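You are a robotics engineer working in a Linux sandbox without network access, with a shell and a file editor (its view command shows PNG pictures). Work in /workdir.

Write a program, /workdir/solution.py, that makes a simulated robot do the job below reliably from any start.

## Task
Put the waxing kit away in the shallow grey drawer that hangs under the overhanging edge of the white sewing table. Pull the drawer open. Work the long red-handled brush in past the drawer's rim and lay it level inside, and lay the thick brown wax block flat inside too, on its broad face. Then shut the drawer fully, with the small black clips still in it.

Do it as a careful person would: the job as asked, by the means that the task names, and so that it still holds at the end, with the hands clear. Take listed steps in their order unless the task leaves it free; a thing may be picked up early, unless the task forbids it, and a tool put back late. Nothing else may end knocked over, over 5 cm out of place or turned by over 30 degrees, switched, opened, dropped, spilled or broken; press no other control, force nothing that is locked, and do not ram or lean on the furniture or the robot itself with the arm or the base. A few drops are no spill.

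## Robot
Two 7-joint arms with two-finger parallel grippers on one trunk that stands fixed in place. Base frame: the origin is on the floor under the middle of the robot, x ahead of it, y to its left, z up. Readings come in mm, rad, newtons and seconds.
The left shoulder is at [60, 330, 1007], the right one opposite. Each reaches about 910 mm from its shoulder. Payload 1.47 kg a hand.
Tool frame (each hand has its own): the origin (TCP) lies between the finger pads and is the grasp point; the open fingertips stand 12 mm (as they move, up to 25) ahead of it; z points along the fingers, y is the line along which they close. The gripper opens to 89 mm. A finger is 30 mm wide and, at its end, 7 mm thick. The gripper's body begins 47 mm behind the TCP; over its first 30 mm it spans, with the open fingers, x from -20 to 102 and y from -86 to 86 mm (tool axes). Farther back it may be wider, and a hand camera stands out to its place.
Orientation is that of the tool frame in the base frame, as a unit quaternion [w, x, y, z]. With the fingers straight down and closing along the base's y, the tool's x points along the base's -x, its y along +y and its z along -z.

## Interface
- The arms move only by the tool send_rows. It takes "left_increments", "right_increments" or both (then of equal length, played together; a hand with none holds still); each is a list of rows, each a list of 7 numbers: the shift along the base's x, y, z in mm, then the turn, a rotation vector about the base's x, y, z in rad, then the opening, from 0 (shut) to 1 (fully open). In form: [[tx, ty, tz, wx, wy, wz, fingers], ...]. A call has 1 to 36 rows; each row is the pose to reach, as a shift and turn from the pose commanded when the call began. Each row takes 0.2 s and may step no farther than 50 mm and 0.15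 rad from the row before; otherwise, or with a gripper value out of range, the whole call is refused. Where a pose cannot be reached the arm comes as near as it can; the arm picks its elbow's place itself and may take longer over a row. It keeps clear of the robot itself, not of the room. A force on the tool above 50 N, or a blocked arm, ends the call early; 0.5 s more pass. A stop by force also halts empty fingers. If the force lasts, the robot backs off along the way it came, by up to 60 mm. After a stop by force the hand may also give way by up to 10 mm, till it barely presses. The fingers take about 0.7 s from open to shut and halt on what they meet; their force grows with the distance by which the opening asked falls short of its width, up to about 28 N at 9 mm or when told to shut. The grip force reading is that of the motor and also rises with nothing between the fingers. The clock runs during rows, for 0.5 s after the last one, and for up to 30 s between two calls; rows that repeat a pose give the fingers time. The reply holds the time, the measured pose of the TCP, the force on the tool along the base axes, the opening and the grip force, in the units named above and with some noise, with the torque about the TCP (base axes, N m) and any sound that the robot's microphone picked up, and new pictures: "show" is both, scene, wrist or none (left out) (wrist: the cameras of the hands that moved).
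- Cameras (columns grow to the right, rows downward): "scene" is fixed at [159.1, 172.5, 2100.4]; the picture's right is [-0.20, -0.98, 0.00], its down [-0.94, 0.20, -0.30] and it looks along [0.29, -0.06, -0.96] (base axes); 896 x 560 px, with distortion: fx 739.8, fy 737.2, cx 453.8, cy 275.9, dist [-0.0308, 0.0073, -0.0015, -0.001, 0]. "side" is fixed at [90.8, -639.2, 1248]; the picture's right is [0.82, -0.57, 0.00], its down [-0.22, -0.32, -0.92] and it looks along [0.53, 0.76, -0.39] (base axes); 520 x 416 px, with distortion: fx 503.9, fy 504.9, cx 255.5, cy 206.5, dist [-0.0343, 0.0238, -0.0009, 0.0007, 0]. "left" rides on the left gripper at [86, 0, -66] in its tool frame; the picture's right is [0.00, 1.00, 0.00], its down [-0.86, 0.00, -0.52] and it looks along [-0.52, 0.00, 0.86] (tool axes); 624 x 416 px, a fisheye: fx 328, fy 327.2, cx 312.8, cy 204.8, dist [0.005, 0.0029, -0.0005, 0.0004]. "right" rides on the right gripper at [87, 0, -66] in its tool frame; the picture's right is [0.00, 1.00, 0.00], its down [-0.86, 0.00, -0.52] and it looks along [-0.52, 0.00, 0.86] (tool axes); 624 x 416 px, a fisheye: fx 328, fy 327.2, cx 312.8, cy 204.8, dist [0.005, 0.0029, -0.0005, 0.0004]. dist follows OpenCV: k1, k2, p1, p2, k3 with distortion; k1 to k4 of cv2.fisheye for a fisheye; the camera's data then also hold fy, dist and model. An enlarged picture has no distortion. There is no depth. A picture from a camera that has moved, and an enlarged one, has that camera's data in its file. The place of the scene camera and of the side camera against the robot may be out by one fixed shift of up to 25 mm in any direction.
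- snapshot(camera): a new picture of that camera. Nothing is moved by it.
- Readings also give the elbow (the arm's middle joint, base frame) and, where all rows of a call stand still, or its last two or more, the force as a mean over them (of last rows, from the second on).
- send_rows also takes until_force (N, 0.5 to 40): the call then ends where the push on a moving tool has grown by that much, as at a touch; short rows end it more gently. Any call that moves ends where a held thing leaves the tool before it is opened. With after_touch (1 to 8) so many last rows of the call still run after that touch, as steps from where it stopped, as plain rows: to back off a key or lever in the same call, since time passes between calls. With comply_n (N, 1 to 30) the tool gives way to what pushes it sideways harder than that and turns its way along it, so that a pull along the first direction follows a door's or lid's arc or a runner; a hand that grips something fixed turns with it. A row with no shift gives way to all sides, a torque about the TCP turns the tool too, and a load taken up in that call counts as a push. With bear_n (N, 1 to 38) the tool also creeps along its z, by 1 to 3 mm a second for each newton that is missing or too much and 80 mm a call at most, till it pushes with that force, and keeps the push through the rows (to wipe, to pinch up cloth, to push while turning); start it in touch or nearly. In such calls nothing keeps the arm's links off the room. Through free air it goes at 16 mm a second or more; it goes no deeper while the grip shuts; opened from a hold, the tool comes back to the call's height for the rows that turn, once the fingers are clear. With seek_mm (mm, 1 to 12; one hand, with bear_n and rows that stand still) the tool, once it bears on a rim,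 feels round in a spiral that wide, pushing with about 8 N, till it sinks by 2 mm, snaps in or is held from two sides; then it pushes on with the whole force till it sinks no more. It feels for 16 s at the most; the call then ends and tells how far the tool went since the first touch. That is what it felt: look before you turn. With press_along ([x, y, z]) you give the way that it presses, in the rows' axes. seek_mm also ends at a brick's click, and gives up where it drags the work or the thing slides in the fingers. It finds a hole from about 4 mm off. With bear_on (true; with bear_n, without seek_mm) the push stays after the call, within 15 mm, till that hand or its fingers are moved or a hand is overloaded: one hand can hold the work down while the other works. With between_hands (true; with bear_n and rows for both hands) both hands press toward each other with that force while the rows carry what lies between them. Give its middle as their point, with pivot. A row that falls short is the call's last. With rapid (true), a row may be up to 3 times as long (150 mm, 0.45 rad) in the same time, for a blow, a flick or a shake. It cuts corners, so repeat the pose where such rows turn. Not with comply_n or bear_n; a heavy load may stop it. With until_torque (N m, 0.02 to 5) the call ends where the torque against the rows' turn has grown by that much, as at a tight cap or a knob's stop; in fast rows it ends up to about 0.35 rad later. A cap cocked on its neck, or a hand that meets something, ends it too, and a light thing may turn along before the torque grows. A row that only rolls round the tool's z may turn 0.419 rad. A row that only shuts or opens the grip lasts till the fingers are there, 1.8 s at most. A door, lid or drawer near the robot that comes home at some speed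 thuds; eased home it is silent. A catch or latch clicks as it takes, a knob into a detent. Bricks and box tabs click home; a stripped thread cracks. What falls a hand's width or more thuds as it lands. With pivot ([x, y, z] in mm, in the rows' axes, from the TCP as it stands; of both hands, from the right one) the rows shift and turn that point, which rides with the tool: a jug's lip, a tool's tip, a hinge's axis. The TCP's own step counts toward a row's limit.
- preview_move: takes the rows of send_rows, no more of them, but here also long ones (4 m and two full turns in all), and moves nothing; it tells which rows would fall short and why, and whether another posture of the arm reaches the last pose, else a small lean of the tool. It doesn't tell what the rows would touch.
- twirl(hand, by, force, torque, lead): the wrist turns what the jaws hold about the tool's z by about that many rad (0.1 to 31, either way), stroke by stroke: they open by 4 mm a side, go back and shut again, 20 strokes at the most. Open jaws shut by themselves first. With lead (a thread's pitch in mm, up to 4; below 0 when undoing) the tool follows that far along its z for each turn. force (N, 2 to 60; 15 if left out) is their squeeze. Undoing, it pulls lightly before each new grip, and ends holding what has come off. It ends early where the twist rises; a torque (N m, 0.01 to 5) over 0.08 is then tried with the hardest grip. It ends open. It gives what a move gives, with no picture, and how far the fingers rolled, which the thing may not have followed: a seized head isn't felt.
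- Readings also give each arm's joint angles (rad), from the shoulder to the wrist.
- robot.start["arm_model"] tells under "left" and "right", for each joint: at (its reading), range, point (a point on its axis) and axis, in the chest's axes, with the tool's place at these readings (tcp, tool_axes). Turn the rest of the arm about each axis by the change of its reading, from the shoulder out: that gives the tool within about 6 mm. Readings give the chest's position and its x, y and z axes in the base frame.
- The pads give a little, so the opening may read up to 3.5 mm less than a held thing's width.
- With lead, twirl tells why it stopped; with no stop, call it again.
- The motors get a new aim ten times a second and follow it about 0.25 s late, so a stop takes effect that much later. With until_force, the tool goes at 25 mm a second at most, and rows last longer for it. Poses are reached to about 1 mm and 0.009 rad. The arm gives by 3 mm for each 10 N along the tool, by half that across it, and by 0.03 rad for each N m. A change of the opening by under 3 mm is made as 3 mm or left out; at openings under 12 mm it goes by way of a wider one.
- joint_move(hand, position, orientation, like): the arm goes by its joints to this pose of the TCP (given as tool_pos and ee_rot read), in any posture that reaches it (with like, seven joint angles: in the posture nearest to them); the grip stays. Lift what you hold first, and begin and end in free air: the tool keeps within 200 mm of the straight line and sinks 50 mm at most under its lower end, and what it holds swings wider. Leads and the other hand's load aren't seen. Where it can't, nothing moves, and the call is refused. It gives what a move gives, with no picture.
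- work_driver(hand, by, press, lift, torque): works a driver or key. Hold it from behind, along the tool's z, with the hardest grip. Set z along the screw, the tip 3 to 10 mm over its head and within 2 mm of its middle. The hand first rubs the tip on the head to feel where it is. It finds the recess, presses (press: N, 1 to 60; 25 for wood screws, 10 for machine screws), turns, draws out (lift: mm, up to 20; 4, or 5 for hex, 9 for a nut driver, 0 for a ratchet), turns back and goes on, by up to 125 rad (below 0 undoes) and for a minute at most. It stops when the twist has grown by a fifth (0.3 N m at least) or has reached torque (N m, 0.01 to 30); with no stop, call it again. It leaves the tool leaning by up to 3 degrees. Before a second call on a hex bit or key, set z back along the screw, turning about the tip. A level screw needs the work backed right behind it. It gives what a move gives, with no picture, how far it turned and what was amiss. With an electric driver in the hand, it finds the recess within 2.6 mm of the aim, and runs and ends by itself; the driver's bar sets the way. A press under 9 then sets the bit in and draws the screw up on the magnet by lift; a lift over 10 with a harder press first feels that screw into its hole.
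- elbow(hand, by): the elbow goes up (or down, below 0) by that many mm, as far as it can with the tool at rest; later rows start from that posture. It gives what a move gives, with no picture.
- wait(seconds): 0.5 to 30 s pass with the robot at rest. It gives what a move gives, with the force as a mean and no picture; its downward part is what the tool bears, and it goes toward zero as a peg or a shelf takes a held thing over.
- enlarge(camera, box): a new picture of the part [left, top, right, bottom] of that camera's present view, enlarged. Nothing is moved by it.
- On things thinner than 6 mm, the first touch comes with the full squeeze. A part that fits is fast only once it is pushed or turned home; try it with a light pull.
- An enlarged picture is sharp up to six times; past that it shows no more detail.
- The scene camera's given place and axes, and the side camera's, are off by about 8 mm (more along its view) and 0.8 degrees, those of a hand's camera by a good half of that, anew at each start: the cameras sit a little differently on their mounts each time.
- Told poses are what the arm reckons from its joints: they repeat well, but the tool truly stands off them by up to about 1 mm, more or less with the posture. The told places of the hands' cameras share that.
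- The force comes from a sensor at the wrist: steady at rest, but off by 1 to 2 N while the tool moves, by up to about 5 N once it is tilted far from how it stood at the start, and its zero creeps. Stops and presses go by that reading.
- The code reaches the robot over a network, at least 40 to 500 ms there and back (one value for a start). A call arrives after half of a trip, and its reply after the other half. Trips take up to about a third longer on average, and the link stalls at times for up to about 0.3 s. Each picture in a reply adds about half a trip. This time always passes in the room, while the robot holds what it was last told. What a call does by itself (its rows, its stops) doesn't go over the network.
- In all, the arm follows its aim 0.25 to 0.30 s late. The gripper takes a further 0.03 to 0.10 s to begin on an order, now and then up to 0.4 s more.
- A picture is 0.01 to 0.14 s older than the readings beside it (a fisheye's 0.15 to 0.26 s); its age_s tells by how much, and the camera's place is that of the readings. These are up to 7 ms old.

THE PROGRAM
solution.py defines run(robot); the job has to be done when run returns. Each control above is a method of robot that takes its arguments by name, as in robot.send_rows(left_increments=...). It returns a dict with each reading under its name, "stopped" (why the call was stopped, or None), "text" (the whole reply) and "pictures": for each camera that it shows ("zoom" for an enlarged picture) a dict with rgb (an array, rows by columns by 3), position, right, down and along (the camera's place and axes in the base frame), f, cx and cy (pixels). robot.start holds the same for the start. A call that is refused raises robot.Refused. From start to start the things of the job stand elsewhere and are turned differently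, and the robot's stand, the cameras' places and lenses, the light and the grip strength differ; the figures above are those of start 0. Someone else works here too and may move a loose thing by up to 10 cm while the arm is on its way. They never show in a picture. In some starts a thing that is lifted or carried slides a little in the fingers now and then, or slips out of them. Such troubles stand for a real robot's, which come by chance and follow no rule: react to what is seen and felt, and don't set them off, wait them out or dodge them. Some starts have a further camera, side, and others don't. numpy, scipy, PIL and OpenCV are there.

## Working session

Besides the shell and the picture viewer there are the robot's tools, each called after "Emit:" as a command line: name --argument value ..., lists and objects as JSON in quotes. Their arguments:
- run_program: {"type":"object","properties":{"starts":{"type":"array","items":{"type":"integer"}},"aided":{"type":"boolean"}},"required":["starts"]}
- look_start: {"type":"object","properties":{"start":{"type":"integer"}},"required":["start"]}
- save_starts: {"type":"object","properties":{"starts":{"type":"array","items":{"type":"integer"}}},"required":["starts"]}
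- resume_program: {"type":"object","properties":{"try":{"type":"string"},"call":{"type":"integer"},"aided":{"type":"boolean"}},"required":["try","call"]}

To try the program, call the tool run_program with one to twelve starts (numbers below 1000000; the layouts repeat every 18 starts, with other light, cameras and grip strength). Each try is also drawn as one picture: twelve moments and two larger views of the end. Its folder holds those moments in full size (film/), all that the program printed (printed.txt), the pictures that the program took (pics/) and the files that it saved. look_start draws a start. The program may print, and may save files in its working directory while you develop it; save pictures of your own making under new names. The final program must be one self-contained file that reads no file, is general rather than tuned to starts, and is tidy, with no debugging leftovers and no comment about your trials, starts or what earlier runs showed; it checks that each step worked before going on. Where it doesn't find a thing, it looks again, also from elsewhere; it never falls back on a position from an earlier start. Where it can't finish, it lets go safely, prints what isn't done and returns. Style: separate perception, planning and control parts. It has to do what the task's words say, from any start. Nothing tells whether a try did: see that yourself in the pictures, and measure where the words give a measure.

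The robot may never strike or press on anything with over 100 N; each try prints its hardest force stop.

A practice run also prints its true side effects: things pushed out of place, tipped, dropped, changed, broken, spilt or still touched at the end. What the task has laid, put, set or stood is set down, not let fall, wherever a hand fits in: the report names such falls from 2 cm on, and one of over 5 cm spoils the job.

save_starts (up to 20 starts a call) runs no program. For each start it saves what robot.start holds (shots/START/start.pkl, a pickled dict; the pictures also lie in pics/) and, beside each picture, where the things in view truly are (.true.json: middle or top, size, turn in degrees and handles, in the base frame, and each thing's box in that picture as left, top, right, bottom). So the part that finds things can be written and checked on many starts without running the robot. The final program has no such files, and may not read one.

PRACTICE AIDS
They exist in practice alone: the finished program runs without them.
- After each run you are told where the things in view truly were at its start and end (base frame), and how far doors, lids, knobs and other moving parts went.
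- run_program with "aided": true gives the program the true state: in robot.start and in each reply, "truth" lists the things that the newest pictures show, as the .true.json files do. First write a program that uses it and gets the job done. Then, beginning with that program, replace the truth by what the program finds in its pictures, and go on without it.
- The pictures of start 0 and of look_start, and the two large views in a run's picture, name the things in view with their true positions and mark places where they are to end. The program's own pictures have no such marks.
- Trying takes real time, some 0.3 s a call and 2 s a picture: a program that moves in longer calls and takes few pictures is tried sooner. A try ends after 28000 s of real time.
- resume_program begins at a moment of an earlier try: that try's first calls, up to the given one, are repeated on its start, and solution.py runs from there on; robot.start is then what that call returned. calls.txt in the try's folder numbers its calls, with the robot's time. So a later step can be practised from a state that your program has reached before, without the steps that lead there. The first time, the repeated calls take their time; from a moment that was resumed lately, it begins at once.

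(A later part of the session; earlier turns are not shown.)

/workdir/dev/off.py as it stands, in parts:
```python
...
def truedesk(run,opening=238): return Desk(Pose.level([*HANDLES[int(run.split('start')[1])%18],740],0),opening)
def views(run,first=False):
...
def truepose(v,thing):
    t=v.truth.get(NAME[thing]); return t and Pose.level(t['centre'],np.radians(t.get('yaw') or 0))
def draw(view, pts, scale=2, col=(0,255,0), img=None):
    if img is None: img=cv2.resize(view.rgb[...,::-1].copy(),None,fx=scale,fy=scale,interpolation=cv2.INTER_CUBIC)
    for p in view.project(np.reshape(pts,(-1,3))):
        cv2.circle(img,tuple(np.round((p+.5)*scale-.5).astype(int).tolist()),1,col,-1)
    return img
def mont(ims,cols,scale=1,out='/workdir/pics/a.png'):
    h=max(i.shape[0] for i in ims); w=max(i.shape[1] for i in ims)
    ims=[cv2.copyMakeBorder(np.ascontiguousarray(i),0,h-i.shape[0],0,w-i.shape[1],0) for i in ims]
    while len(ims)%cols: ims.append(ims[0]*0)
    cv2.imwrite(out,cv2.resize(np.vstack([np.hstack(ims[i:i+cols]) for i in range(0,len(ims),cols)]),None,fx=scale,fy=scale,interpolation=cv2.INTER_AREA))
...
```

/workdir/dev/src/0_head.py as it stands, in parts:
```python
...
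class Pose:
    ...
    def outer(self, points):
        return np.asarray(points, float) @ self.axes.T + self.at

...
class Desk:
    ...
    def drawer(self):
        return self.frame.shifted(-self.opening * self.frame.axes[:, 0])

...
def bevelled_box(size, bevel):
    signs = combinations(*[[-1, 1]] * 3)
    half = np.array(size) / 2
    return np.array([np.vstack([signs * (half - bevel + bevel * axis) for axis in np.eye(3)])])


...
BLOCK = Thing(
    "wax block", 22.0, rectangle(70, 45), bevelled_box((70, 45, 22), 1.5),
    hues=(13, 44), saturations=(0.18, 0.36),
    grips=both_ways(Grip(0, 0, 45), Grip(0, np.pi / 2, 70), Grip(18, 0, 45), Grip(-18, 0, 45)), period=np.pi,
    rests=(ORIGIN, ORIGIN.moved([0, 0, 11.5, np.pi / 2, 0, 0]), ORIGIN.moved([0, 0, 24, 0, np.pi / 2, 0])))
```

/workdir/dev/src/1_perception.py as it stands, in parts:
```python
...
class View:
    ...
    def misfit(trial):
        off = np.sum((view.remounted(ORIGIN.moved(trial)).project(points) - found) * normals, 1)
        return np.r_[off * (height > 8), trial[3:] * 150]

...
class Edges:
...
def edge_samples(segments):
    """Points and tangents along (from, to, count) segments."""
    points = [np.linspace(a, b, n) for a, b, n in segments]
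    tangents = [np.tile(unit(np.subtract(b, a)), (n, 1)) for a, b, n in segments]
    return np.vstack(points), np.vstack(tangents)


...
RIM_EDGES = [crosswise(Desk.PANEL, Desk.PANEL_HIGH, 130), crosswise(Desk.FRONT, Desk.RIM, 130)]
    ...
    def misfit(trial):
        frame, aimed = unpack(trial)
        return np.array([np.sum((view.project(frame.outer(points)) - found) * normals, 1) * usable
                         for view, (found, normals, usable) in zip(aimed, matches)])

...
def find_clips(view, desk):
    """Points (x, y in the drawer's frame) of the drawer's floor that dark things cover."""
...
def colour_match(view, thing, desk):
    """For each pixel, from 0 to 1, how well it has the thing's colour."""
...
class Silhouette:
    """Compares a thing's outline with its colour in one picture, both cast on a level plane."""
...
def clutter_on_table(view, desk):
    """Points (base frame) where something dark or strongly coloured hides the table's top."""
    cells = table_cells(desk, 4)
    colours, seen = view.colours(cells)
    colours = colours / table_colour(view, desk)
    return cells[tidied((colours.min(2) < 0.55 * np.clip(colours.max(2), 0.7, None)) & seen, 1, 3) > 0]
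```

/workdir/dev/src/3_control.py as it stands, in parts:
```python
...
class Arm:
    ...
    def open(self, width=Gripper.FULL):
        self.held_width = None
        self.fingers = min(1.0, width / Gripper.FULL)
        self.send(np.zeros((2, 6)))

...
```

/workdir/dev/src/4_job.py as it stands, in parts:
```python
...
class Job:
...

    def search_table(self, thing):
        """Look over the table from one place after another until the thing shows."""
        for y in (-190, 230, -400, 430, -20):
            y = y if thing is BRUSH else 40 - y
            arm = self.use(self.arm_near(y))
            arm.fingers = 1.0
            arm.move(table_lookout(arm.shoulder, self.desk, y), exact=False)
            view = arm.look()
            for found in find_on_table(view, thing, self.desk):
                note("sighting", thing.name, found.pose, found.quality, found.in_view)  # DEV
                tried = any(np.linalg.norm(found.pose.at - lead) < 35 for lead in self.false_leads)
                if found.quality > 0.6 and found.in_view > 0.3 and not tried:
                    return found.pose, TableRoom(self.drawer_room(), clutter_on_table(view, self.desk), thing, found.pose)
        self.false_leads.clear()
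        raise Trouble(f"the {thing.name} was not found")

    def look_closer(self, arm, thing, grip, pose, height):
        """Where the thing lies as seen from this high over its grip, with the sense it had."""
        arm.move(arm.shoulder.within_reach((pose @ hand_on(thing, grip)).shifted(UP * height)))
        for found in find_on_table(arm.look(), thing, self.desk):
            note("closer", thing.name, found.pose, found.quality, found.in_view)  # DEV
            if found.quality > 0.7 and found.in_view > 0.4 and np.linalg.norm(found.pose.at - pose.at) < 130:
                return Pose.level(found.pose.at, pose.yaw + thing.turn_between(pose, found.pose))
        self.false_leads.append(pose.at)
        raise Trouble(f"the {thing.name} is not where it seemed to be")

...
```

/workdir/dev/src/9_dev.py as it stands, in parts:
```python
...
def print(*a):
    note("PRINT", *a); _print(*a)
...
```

Emit:
run_program --starts '[0,6,13,16]' --aided true

```text
start 0: the program ran to its end; ended at 587 s after 183 calls; force stops 0; side effects: none; picture: runs/010_start0/film.png
truly, at the start (base frame, mm): sewing table drawer middle [760.0, -50.0, 727.0], slid to 0.0 (shut 0.0, open 240.0); paint brush middle [671.0, -173.0, 828.0], turned 82.0 degrees; leather wax block middle [813.0, 384.0, 831.0], turned 171.0 degrees; ink pad middle [825.0, -100.0, 828.0], turned -90.0 degrees; draw cord job card middle [802.0, -233.0, 820.0], turned -84.0 degrees
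truly, at the end (base frame, mm): sewing table drawer middle [526.0, -50.0, 727.0], slid to 234.0 (shut 0.0, open 240.0); paint brush middle [473.0, -22.0, 720.0], turned -103.0 degrees; sewing table drawer floor top [531.0, -50.0, 711.0], turned -90.0 degrees; leather wax block middle [558.0, 26.0, 723.0], turned -136.0 degrees; ladder lock middle [521.0, -72.0, 715.0], turned -83.0 degrees; ladder lock middle [521.0, -114.0, 715.0], turned -85.0 degrees; ladder lock middle [521.0, -30.0, 715.0], turned -100.0 degrees; ladder lock middle [521.0, -156.0, 715.0], turned -91.0 degrees; ink pad middle [825.0, -100.0, 828.0], turned -90.0 degrees; rubber stamp middle [820.0, 0.0, 859.0], turned -90.0 degrees; draw cord job card middle [802.0, -233.0, 820.0], turned -84.0 degrees
truly, parts that move: sewing table drawer slides from 0 (shut) to 240 (open) mm: 0 at the start, 0 to 234.2 on the way, 234 at the end; right buckle barb slides from 0 (shut) to 4 (open) mm: -0 at the start, -0 to -0 on the way, -0 at the end; air valve ball slides from 0 (shut) to 2 (open) mm: -0 at the start, -0 to -0 on the way, -0 at the end
Stopped, as the wax block could not be laid in the drawer. Not done: lay the wax block in it, shut the drawer

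start 6: the program ran to its end; ended at 622 s after 203 calls; force stops 0; side effects: none; picture: runs/010_start6/film.png
truly, at the start (base frame, mm): sewing table drawer middle [660.0, -100.0, 727.0], slid to 0.0 (shut 0.0, open 240.0); paint brush middle [616.0, -391.0, 828.0], turned 76.0 degrees; leather wax block middle [627.0, 210.0, 831.0], turned -20.0 degrees; rubber stamp middle [720.0, -50.0, 859.0], turned -90.0 degrees; draw cord job card middle [702.0, -283.0, 820.0], turned -84.0 degrees; ink pad middle [725.0, -150.0, 828.0], turned -90.0 degrees
truly, at the end (base frame, mm): sewing table drawer middle [432.0, -100.0, 727.0], slid to 228.0 (shut 0.0, open 240.0); paint brush middle [375.0, -127.0, 720.0], turned 91.0 degrees; sewing table drawer floor top [437.0, -100.0, 711.0], turned -90.0 degrees; leather wax block middle [448.0, -15.0, 723.0], turned -123.0 degrees; ladder lock middle [427.0, -122.0, 715.0], turned -83.0 degrees; ladder lock middle [427.0, -164.0, 715.0], turned -85.0 degrees; ladder lock middle [427.0, -80.0, 715.0], turned -100.0 degrees; ladder lock middle [427.0, -206.0, 715.0], turned -91.0 degrees; ink pad middle [725.0, -150.0, 828.0], turned -90.0 degrees; rubber stamp middle [720.0, -50.0, 859.0], turned -90.0 degrees; draw cord job card middle [702.0, -283.0, 820.0], turned -84.0 degrees; leather tab job card middle [725.0, -422.0, 820.0], turned -98.0 degrees
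truly, parts that move: sewing table drawer slides from 0 (shut) to 240 (open) mm: 0 at the start, 0 to 228.1 on the way, 228 at the end; right buckle barb slides from 0 (shut) to 4 (open) mm: -0 at the start, -0 to -0 on the way, -0 at the end; digital scale tare button slides from 0 (shut) to 2 (open) mm: -0 at the start, -0 to -0 on the way, -0 at the end
Setback: the fingers met something on their way to the wax block
Stopped, as the wax block could not be laid in the drawer. Not done: lay the wax block in it, shut the drawer

start 13: the program ran to its end; ended at 465 s after 174 calls; force stops 0; side effects: none; picture: runs/010_start13/film.png
truly, at the start (base frame, mm): sewing table drawer middle [710.0, -150.0, 727.0], slid to 0.0 (shut 0.0, open 240.0); paint brush middle [625.0, -322.0, 828.0], turned -69.0 degrees; leather wax block middle [778.0, 248.0, 831.0], turned 9.0 degrees; ink pad middle [775.0, -200.0, 828.0], turned -90.0 degrees
truly, at the end (base frame, mm): sewing table drawer middle [474.0, -150.0, 727.0], slid to 235.6 (shut 0.0, open 240.0); paint brush middle [422.0, -121.0, 720.0], turned -102.0 degrees; sewing table drawer floor top [479.0, -150.0, 711.0], turned -90.0 degrees; leather wax block middle [503.0, -72.0, 723.0], turned -130.0 degrees; ladder lock middle [469.0, -172.0, 715.0], turned -83.0 degrees; ladder lock middle [469.0, -214.0, 715.0], turned -85.0 degrees; ladder lock middle [469.0, -130.0, 715.0], turned -100.0 degrees; ladder lock middle [469.0, -256.0, 715.0], turned -91.0 degrees; ink pad middle [775.0, -200.0, 828.0], turned -90.0 degrees; rubber stamp middle [770.0, -100.0, 859.0], turned -90.0 degrees; draw cord job card middle [752.0, -333.0, 820.0], turned -84.0 degrees
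truly, parts that move: sewing table drawer slides from 0 (shut) to 240 (open) mm: 0 at the start, 0 to 235.6 on the way, 235.6 at the end; air valve ball slides from 0 (shut) to 2 (open) mm: -0 at the start, -0 to -0 on the way, -0 at the end
Setback: the fingers met something on their way to the wax block
Stopped, as the wax block could not be laid in the drawer. Not done: lay the wax block in it, shut the drawer

start 16: the program ran to its end; ended at 470 s after 183 calls; force stops 0; side effects: none; picture: runs/010_start16/film.png
truly, at the start (base frame, mm): sewing table drawer middle [560.0, 0.0, 727.0], slid to 0.0 (shut 0.0, open 240.0); paint brush middle [508.0, -275.0, 828.0], turned -112.0 degrees; leather wax block middle [669.0, 315.0, 831.0], turned -138.0 degrees; rubber stamp middle [620.0, 50.0, 859.0], turned -90.0 degrees; draw cord job card middle [602.0, -183.0, 820.0], turned -84.0 degrees; ink pad middle [625.0, -50.0, 828.0], turned -90.0 degrees; leather tab middle [776.0, 165.0, 821.0], turned -87.0 degrees; leather tab job card middle [625.0, -322.0, 820.0], turned -98.0 degrees; leather tab middle [778.0, 322.0, 821.0], turned -83.0 degrees; leather tab middle [796.0, 239.0, 821.0], turned -94.0 degrees
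truly, at the end (base frame, mm): sewing table drawer middle [331.0, 0.0, 727.0], slid to 228.2 (shut 0.0, open 240.0); paint brush middle [270.0, 23.0, 720.0], turned -102.0 degrees; sewing table drawer floor top [337.0, 0.0, 711.0], turned -90.0 degrees; leather wax block middle [348.0, 86.0, 723.0], turned -122.0 degrees; ladder lock middle [327.0, -22.0, 715.0], turned -83.0 degrees; ladder lock middle [327.0, -64.0, 715.0], turned -85.0 degrees; ladder lock middle [327.0, 20.0, 715.0], turned -100.0 degrees; ladder lock middle [327.0, -106.0, 715.0], turned -91.0 degrees; ink pad middle [625.0, -50.0, 828.0], turned -90.0 degrees; rubber stamp middle [620.0, 50.0, 859.0], turned -90.0 degrees; leather tab job card middle [625.0, -322.0, 820.0], turned -98.0 degrees; draw cord job card middle [602.0, -183.0, 820.0], turned -84.0 degrees
truly, parts that move: sewing table drawer slides from 0 (shut) to 240 (open) mm: 0 at the start, 0 to 228.2 on the way, 228.2 at the end; left buckle barb slides from 0 (shut) to 4 (open) mm: -0 at the start, -0 to -0 on the way, -0 at the end
Setback: the fingers met something on their way to the wax block
Stopped, as the wax block could not be laid in the drawer. Not done: lay the wax block in it, shut the drawer
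```

```bash
cd /workdir && sed -n '18,25p' runs/010_start6/log.txt | cut -c1-130; for s in 0 6 13 16; do echo; grep -E '^#' runs/010_start$s/log.txt | cut -c1-130 | awk '{print} /inside/{n++} n==2{exit}'; done; cat > dev/t.py <<'EOF'
exec(open('dev/off.py').read())
ims=[]
for s in (0,6,13,16):
    run=f'010_start{s}'; V=views(run); D=truedesk(run,230)
    v=[v for v in V if v.tag=='look_at_drawer'][5]; h=[v for v in V if v.tag=='set_down'][1]
    for w in (v,h):
        ims+= [w.rgb[...,::-1], cv2.cvtColor((colour_match(w,BLOCK,D)*255).astype(np.uint8),cv2.COLOR_GRAY2BGR)]
mont(ims,4,.7)
EOF
python3 dev/t.py
```

```text
17 t42  l n11 d[0,0,-137]  -> [472.0,-100.1,772.6] F[-0.1,-0.4,0.1] w30.0 q[0.7,0.6,0.3,2.0,-1.6,0.8,0.7]   
18 t44  l n7 d[25,1,-24] {'until_force': 6} -> [497.6,-97.6,749.4] F[-0.3,-0.4,0.1] w30.0 q[0.7,0.7,0.3,1.9,-1.6,0.7,0.7]   
19 t46  l n3 d[0,0,0]  -> [496.7,-97.9,748.7] F[-1.0,-0.9,0.1] w8.0 q[0.7,0.7,0.3,1.9,-1.6,0.7,0.7]   
20 t57  l n30 d[-238,-1,0] {'until_force': 40} -> [268.9,-97.9,748.6] F[11.5,-2.2,0.2] w8.4 q[0.9,0.5,0.5,2.2,-1.5,1.0,1.0]   
# slid 227.80
21 t59  l n2 d[0,0,0]  -> [268.8,-97.9,748.6] F[-0.1,-0.4,-0.1] w29.6 q[0.9,0.5,0.5,2.2,-1.5,1.0,1.0]   
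22 t61  l n7 d[-23,0,22] {'until_force': 10} -> [235.7,-99.5,771.3] F[0.0,-0.4,-0.1] w29.6 q[1.0,0.5,0.5,2.3,-1.4,1.0,1.0]   
23 t64  l n11 d[0,0,174]  -> [236.3,-99.8,945.2] F[0.1,-0.3,0.2] w29.6 q[0.9,-0.0,0.6,2.3,-0.9,1.1,0.5]   

# table <601.0 0.0 744.0 @0.0> <605.6 -49.6 738.9 @0.1>
# slid 234.00
# opening 234.00 235.50
# clips 6429 (129.00 -128.00) (170.00 37.00)
# sighting brush <670.9 -173.0 827.4 @82.3> 0.86 1.00
# grip Grip(along=-37,yaw=0,width=24,pitch=np.float64(0.0))
# closer brush <670.0 -172.3 827.4 @82.3> 0.90 1.00
# closer brush <669.9 -172.2 827.4 @82.4> 0.91 1.00
# in hand <472.2 -20.2 927.5 @-102.2> <473.9 -18.8 929.0 @-101.6> 0.11 0.94 0.85
# place 5.16 <102.0 29.0 -20.5 @-102.5> <473.6 -20.8 718.4 @-102.4>
# touch (0.50 0.97 1.35)
# opening 234.00 235.50
# inside (<473.4 -21.6 719.9 @-103.2> 0.47 0.78)
# sighting wax block <812.0 383.3 829.9 @172.3> 0.89 1.00
# grip Grip(along=0,yaw=0,width=45,pitch=np.float64(0.2617993877991494))
# closer wax block <815.8 384.2 829.9 @171.3> 0.92 1.00
# closer wax block <816.1 384.4 829.9 @171.1> 0.91 1.00
# in hand <558.8 27.5 864.3 @-119.9> <557.3 23.7 858.7 @-120.3> 1.70 0.96 0.91
# place 10.15 <185.5 78.0 -18.0 @-120.0> <557.0 28.3 720.9 @-119.9>
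# touch (0.78 -0.29 2.29)
# opening 234.00 234.00
# inside (<557.6 30.3 718.1 @62.1> 10.04 0.92)

# table <505.0 0.0 736.0 @0.0> <505.5 -98.7 740.2 @0.3>
# slid 227.80
# slid 228.30
# opening 228.30 227.30
# clips 6000 (45.00 -128.00) (171.00 144.00)
# sighting brush <617.7 -389.7 828.7 @76.4> 0.89 1.00
# grip Grip(along=-37,yaw=0,width=24,pitch=np.float64(0.0))
# closer brush <614.9 -391.4 828.7 @76.5> 0.92 1.00
# closer brush <615.2 -392.1 828.7 @76.5> 0.91 1.00
# in hand <371.6 -103.2 863.9 @98.0> <369.5 -105.3 864.4 @99.5> 0.83 0.85 0.82
# place 3.69 <94.5 -4.0 -20.5 @95.0> <371.7 -103.5 719.7 @95.3>
# touch (-0.07 -0.04 1.33)
# opening 228.30 227.30
# inside (<375.4 -103.5 718.7 @94.1> 6.38 0.90)
# grip Grip(along=-37,yaw=0,width=24,pitch=np.float64(0.0))
# in hand <375.4 -104.1 864.0 @94.1> <365.9 -105.3 864.9 @101.3> 2.52 0.60 0.76
# place 2.69 <88.0 -32.0 -20.5 @97.5> <365.4 -131.5 719.7 @97.8>
# touch (0.54 0.59 -0.26)
# opening 228.30 227.30
# inside (<377.2 -129.2 719.3 @91.4> 4.99 0.91)

# table <553.0 0.0 744.0 @0.0> <555.7 -148.8 739.3 @-0.3>
# slid 235.50
# opening 235.50 236.00
# clips 6152 (129.00 -128.00) (170.00 35.00)
# sighting brush <625.2 -320.2 827.8 @-69.0> 0.90 1.00
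# grip Grip(along=-37,yaw=0,width=24,pitch=np.float64(0.0))
# closer brush <624.9 -321.7 827.8 @-69.2> 0.91 1.00
# closer brush <624.8 -322.1 827.8 @-69.1> 0.90 1.00
# in hand <420.6 -121.1 863.0 @-102.7> <420.1 -118.0 864.0 @-103.7> 0.23 0.94 0.84
# place 6.29 <100.5 30.0 -20.5 @-102.5> <420.8 -118.2 718.8 @-102.8>
# touch (0.23 0.45 1.33)
# opening 235.50 236.00
# inside (<423.4 -120.1 720.0 @-102.3> 4.12 0.78)
# sighting wax block <779.3 249.1 830.3 @9.2> 0.91 1.00
# grip Grip(along=0,yaw=3.141592653589793,width=45,pitch=np.float64(0.13962634015954636))
# closer wax block <776.9 247.6 830.3 @-171.2> 0.92 1.00
# closer wax block <777.1 247.7 830.3 @9.1> 0.92 1.00
# in hand <503.4 -71.7 866.3 @-59.9> <499.3 -71.7 860.9 @-56.0> 2.53 0.91 0.87
# place 8.75 <180.5 77.0 -18.0 @-57.5> <501.0 -71.5 721.3 @-57.8>
# touch (0.53 -0.17 1.70)
# opening 235.50 237.00
# inside (<504.5 -68.7 718.9 @114.1> 16.18 0.91)

# table <403.0 0.0 744.0 @0.0> <406.7 -2.2 739.6 @-0.0>
# slid 142.90
# slid 229.30
# opening 229.30 242.30
# clips 6121 (56.00 -127.00) (181.00 144.00)
# sighting brush <508.6 -276.6 828.1 @-111.8> 0.90 1.00
# grip Grip(along=-37,yaw=0,width=24,pitch=np.float64(0.0))
# closer brush <506.5 -276.3 828.1 @-112.2> 0.91 1.00
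# closer brush <507.2 -276.0 828.1 @-112.3> 0.91 1.00
# in hand <269.4 24.6 862.7 @-102.8> <269.5 27.8 865.0 @-103.4> 0.23 0.94 0.84
# place 9.01 <104.0 27.0 -20.5 @-102.5> <268.4 24.9 719.1 @-102.5>
# touch (0.54 -0.11 1.20)
# opening 242.30 231.30
# inside (<268.8 21.1 721.7 @-101.9> 3.46 0.84)
# sighting wax block <674.1 315.8 830.6 @38.2> 0.75 1.00
# grip Grip(along=0,yaw=0,width=45,pitch=np.float64(0.0))
# closer wax block <670.8 315.2 830.6 @41.4> 0.85 1.00
# closer wax block <671.7 314.5 830.6 @40.1> 0.79 1.00
# in hand <352.5 84.8 865.0 @52.3> <356.4 85.9 859.9 @49.7> 2.14 0.96 0.87
# place 10.29 <180.5 87.0 -18.0 @50.0> <355.9 84.8 721.6 @50.0>
# touch (-0.12 -0.24 1.00)
# opening 231.30 218.80
# inside (<353.1 90.0 716.1 @57.2> 16.11 0.89)
```

View /workdir/pics/a.png

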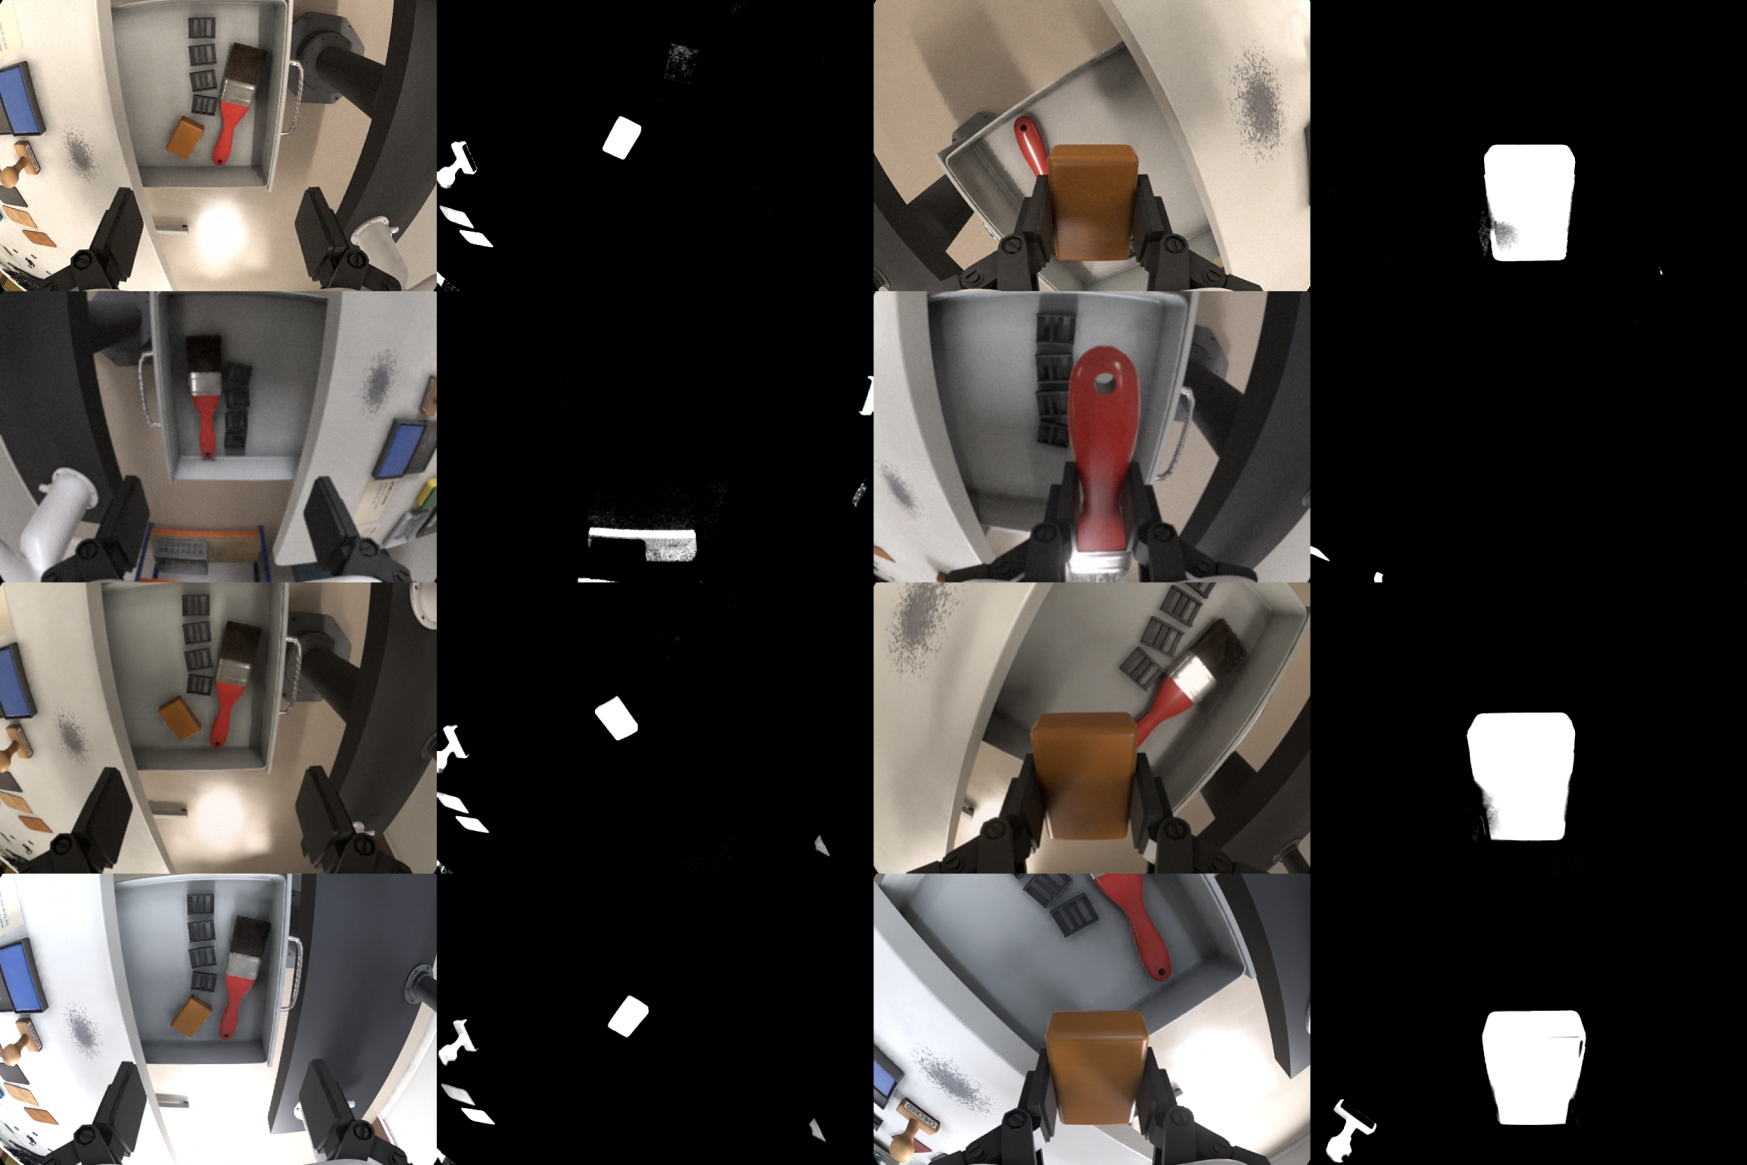

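```bash
cd /workdir && cat > dev/t.py <<'EOF'
exec(open('dev/off.py').read())
ims=[]; S=[]
for s in (0,6,13,16):
    run=f'010_start{s}'; V=views(run); D=truedesk(run,{0:234,6:228,13:235.6,16:228.2}[s])
    for v in [v for v in V if v.tag=='look_closer'][-2:]+[v for v in V if v.tag=='set_down' and v.side=='left'][:1]+[v for v in V if v.tag=='search_table'][-1:]+V[-2:]:
        t=truepose(v,BLOCK)
        if t: S.append((v,colour_match(v,BLOCK,D),t))
    v=V[7]; c=find_clips(v,D); img=draw(v,D.drawer.outer(np.insert(c[::9],2,-25,1)),1.4)
    draw(v,D.drawer.outer(edge_samples(RIM_EDGES)[0]),1.4,(0,0,255),img)
    if s in(6,16): ims.append(img)
    if s in (0,16): v=V[8]; ims.append(draw(v,clutter_on_table(v,D),1.4))
mont(ims,2)
from scipy.optimize import minimize
SS=[(Silhouette(v,BLOCK,m,t.at),t) for v,m,t in S]
def f(p):
    th=replace(BLOCK,coloured=bevelled_box(p[:3],p[3])); r=0
    for s,t in SS: s.thing=th; r+=np.sum(s.misfit(t,1.5)**2)
    return r
for x0 in ([70,45,22,1.5],[69,44,21,3]):
    r=minimize(f,x0,method='Nelder-Mead',options=dict(initial_simplex=np.vstack([x0,x0+np.eye(4)]),xatol=.1,fatol=1)); print(f(x0),r.x,r.fun)
EOF
python3 dev/t.py
```

```text
11083.938 [69.62 43.11 21.46  3.66] 9586.8271484375
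9703.498 [69.43 42.97 21.46  3.57] 9594.4638671875
```

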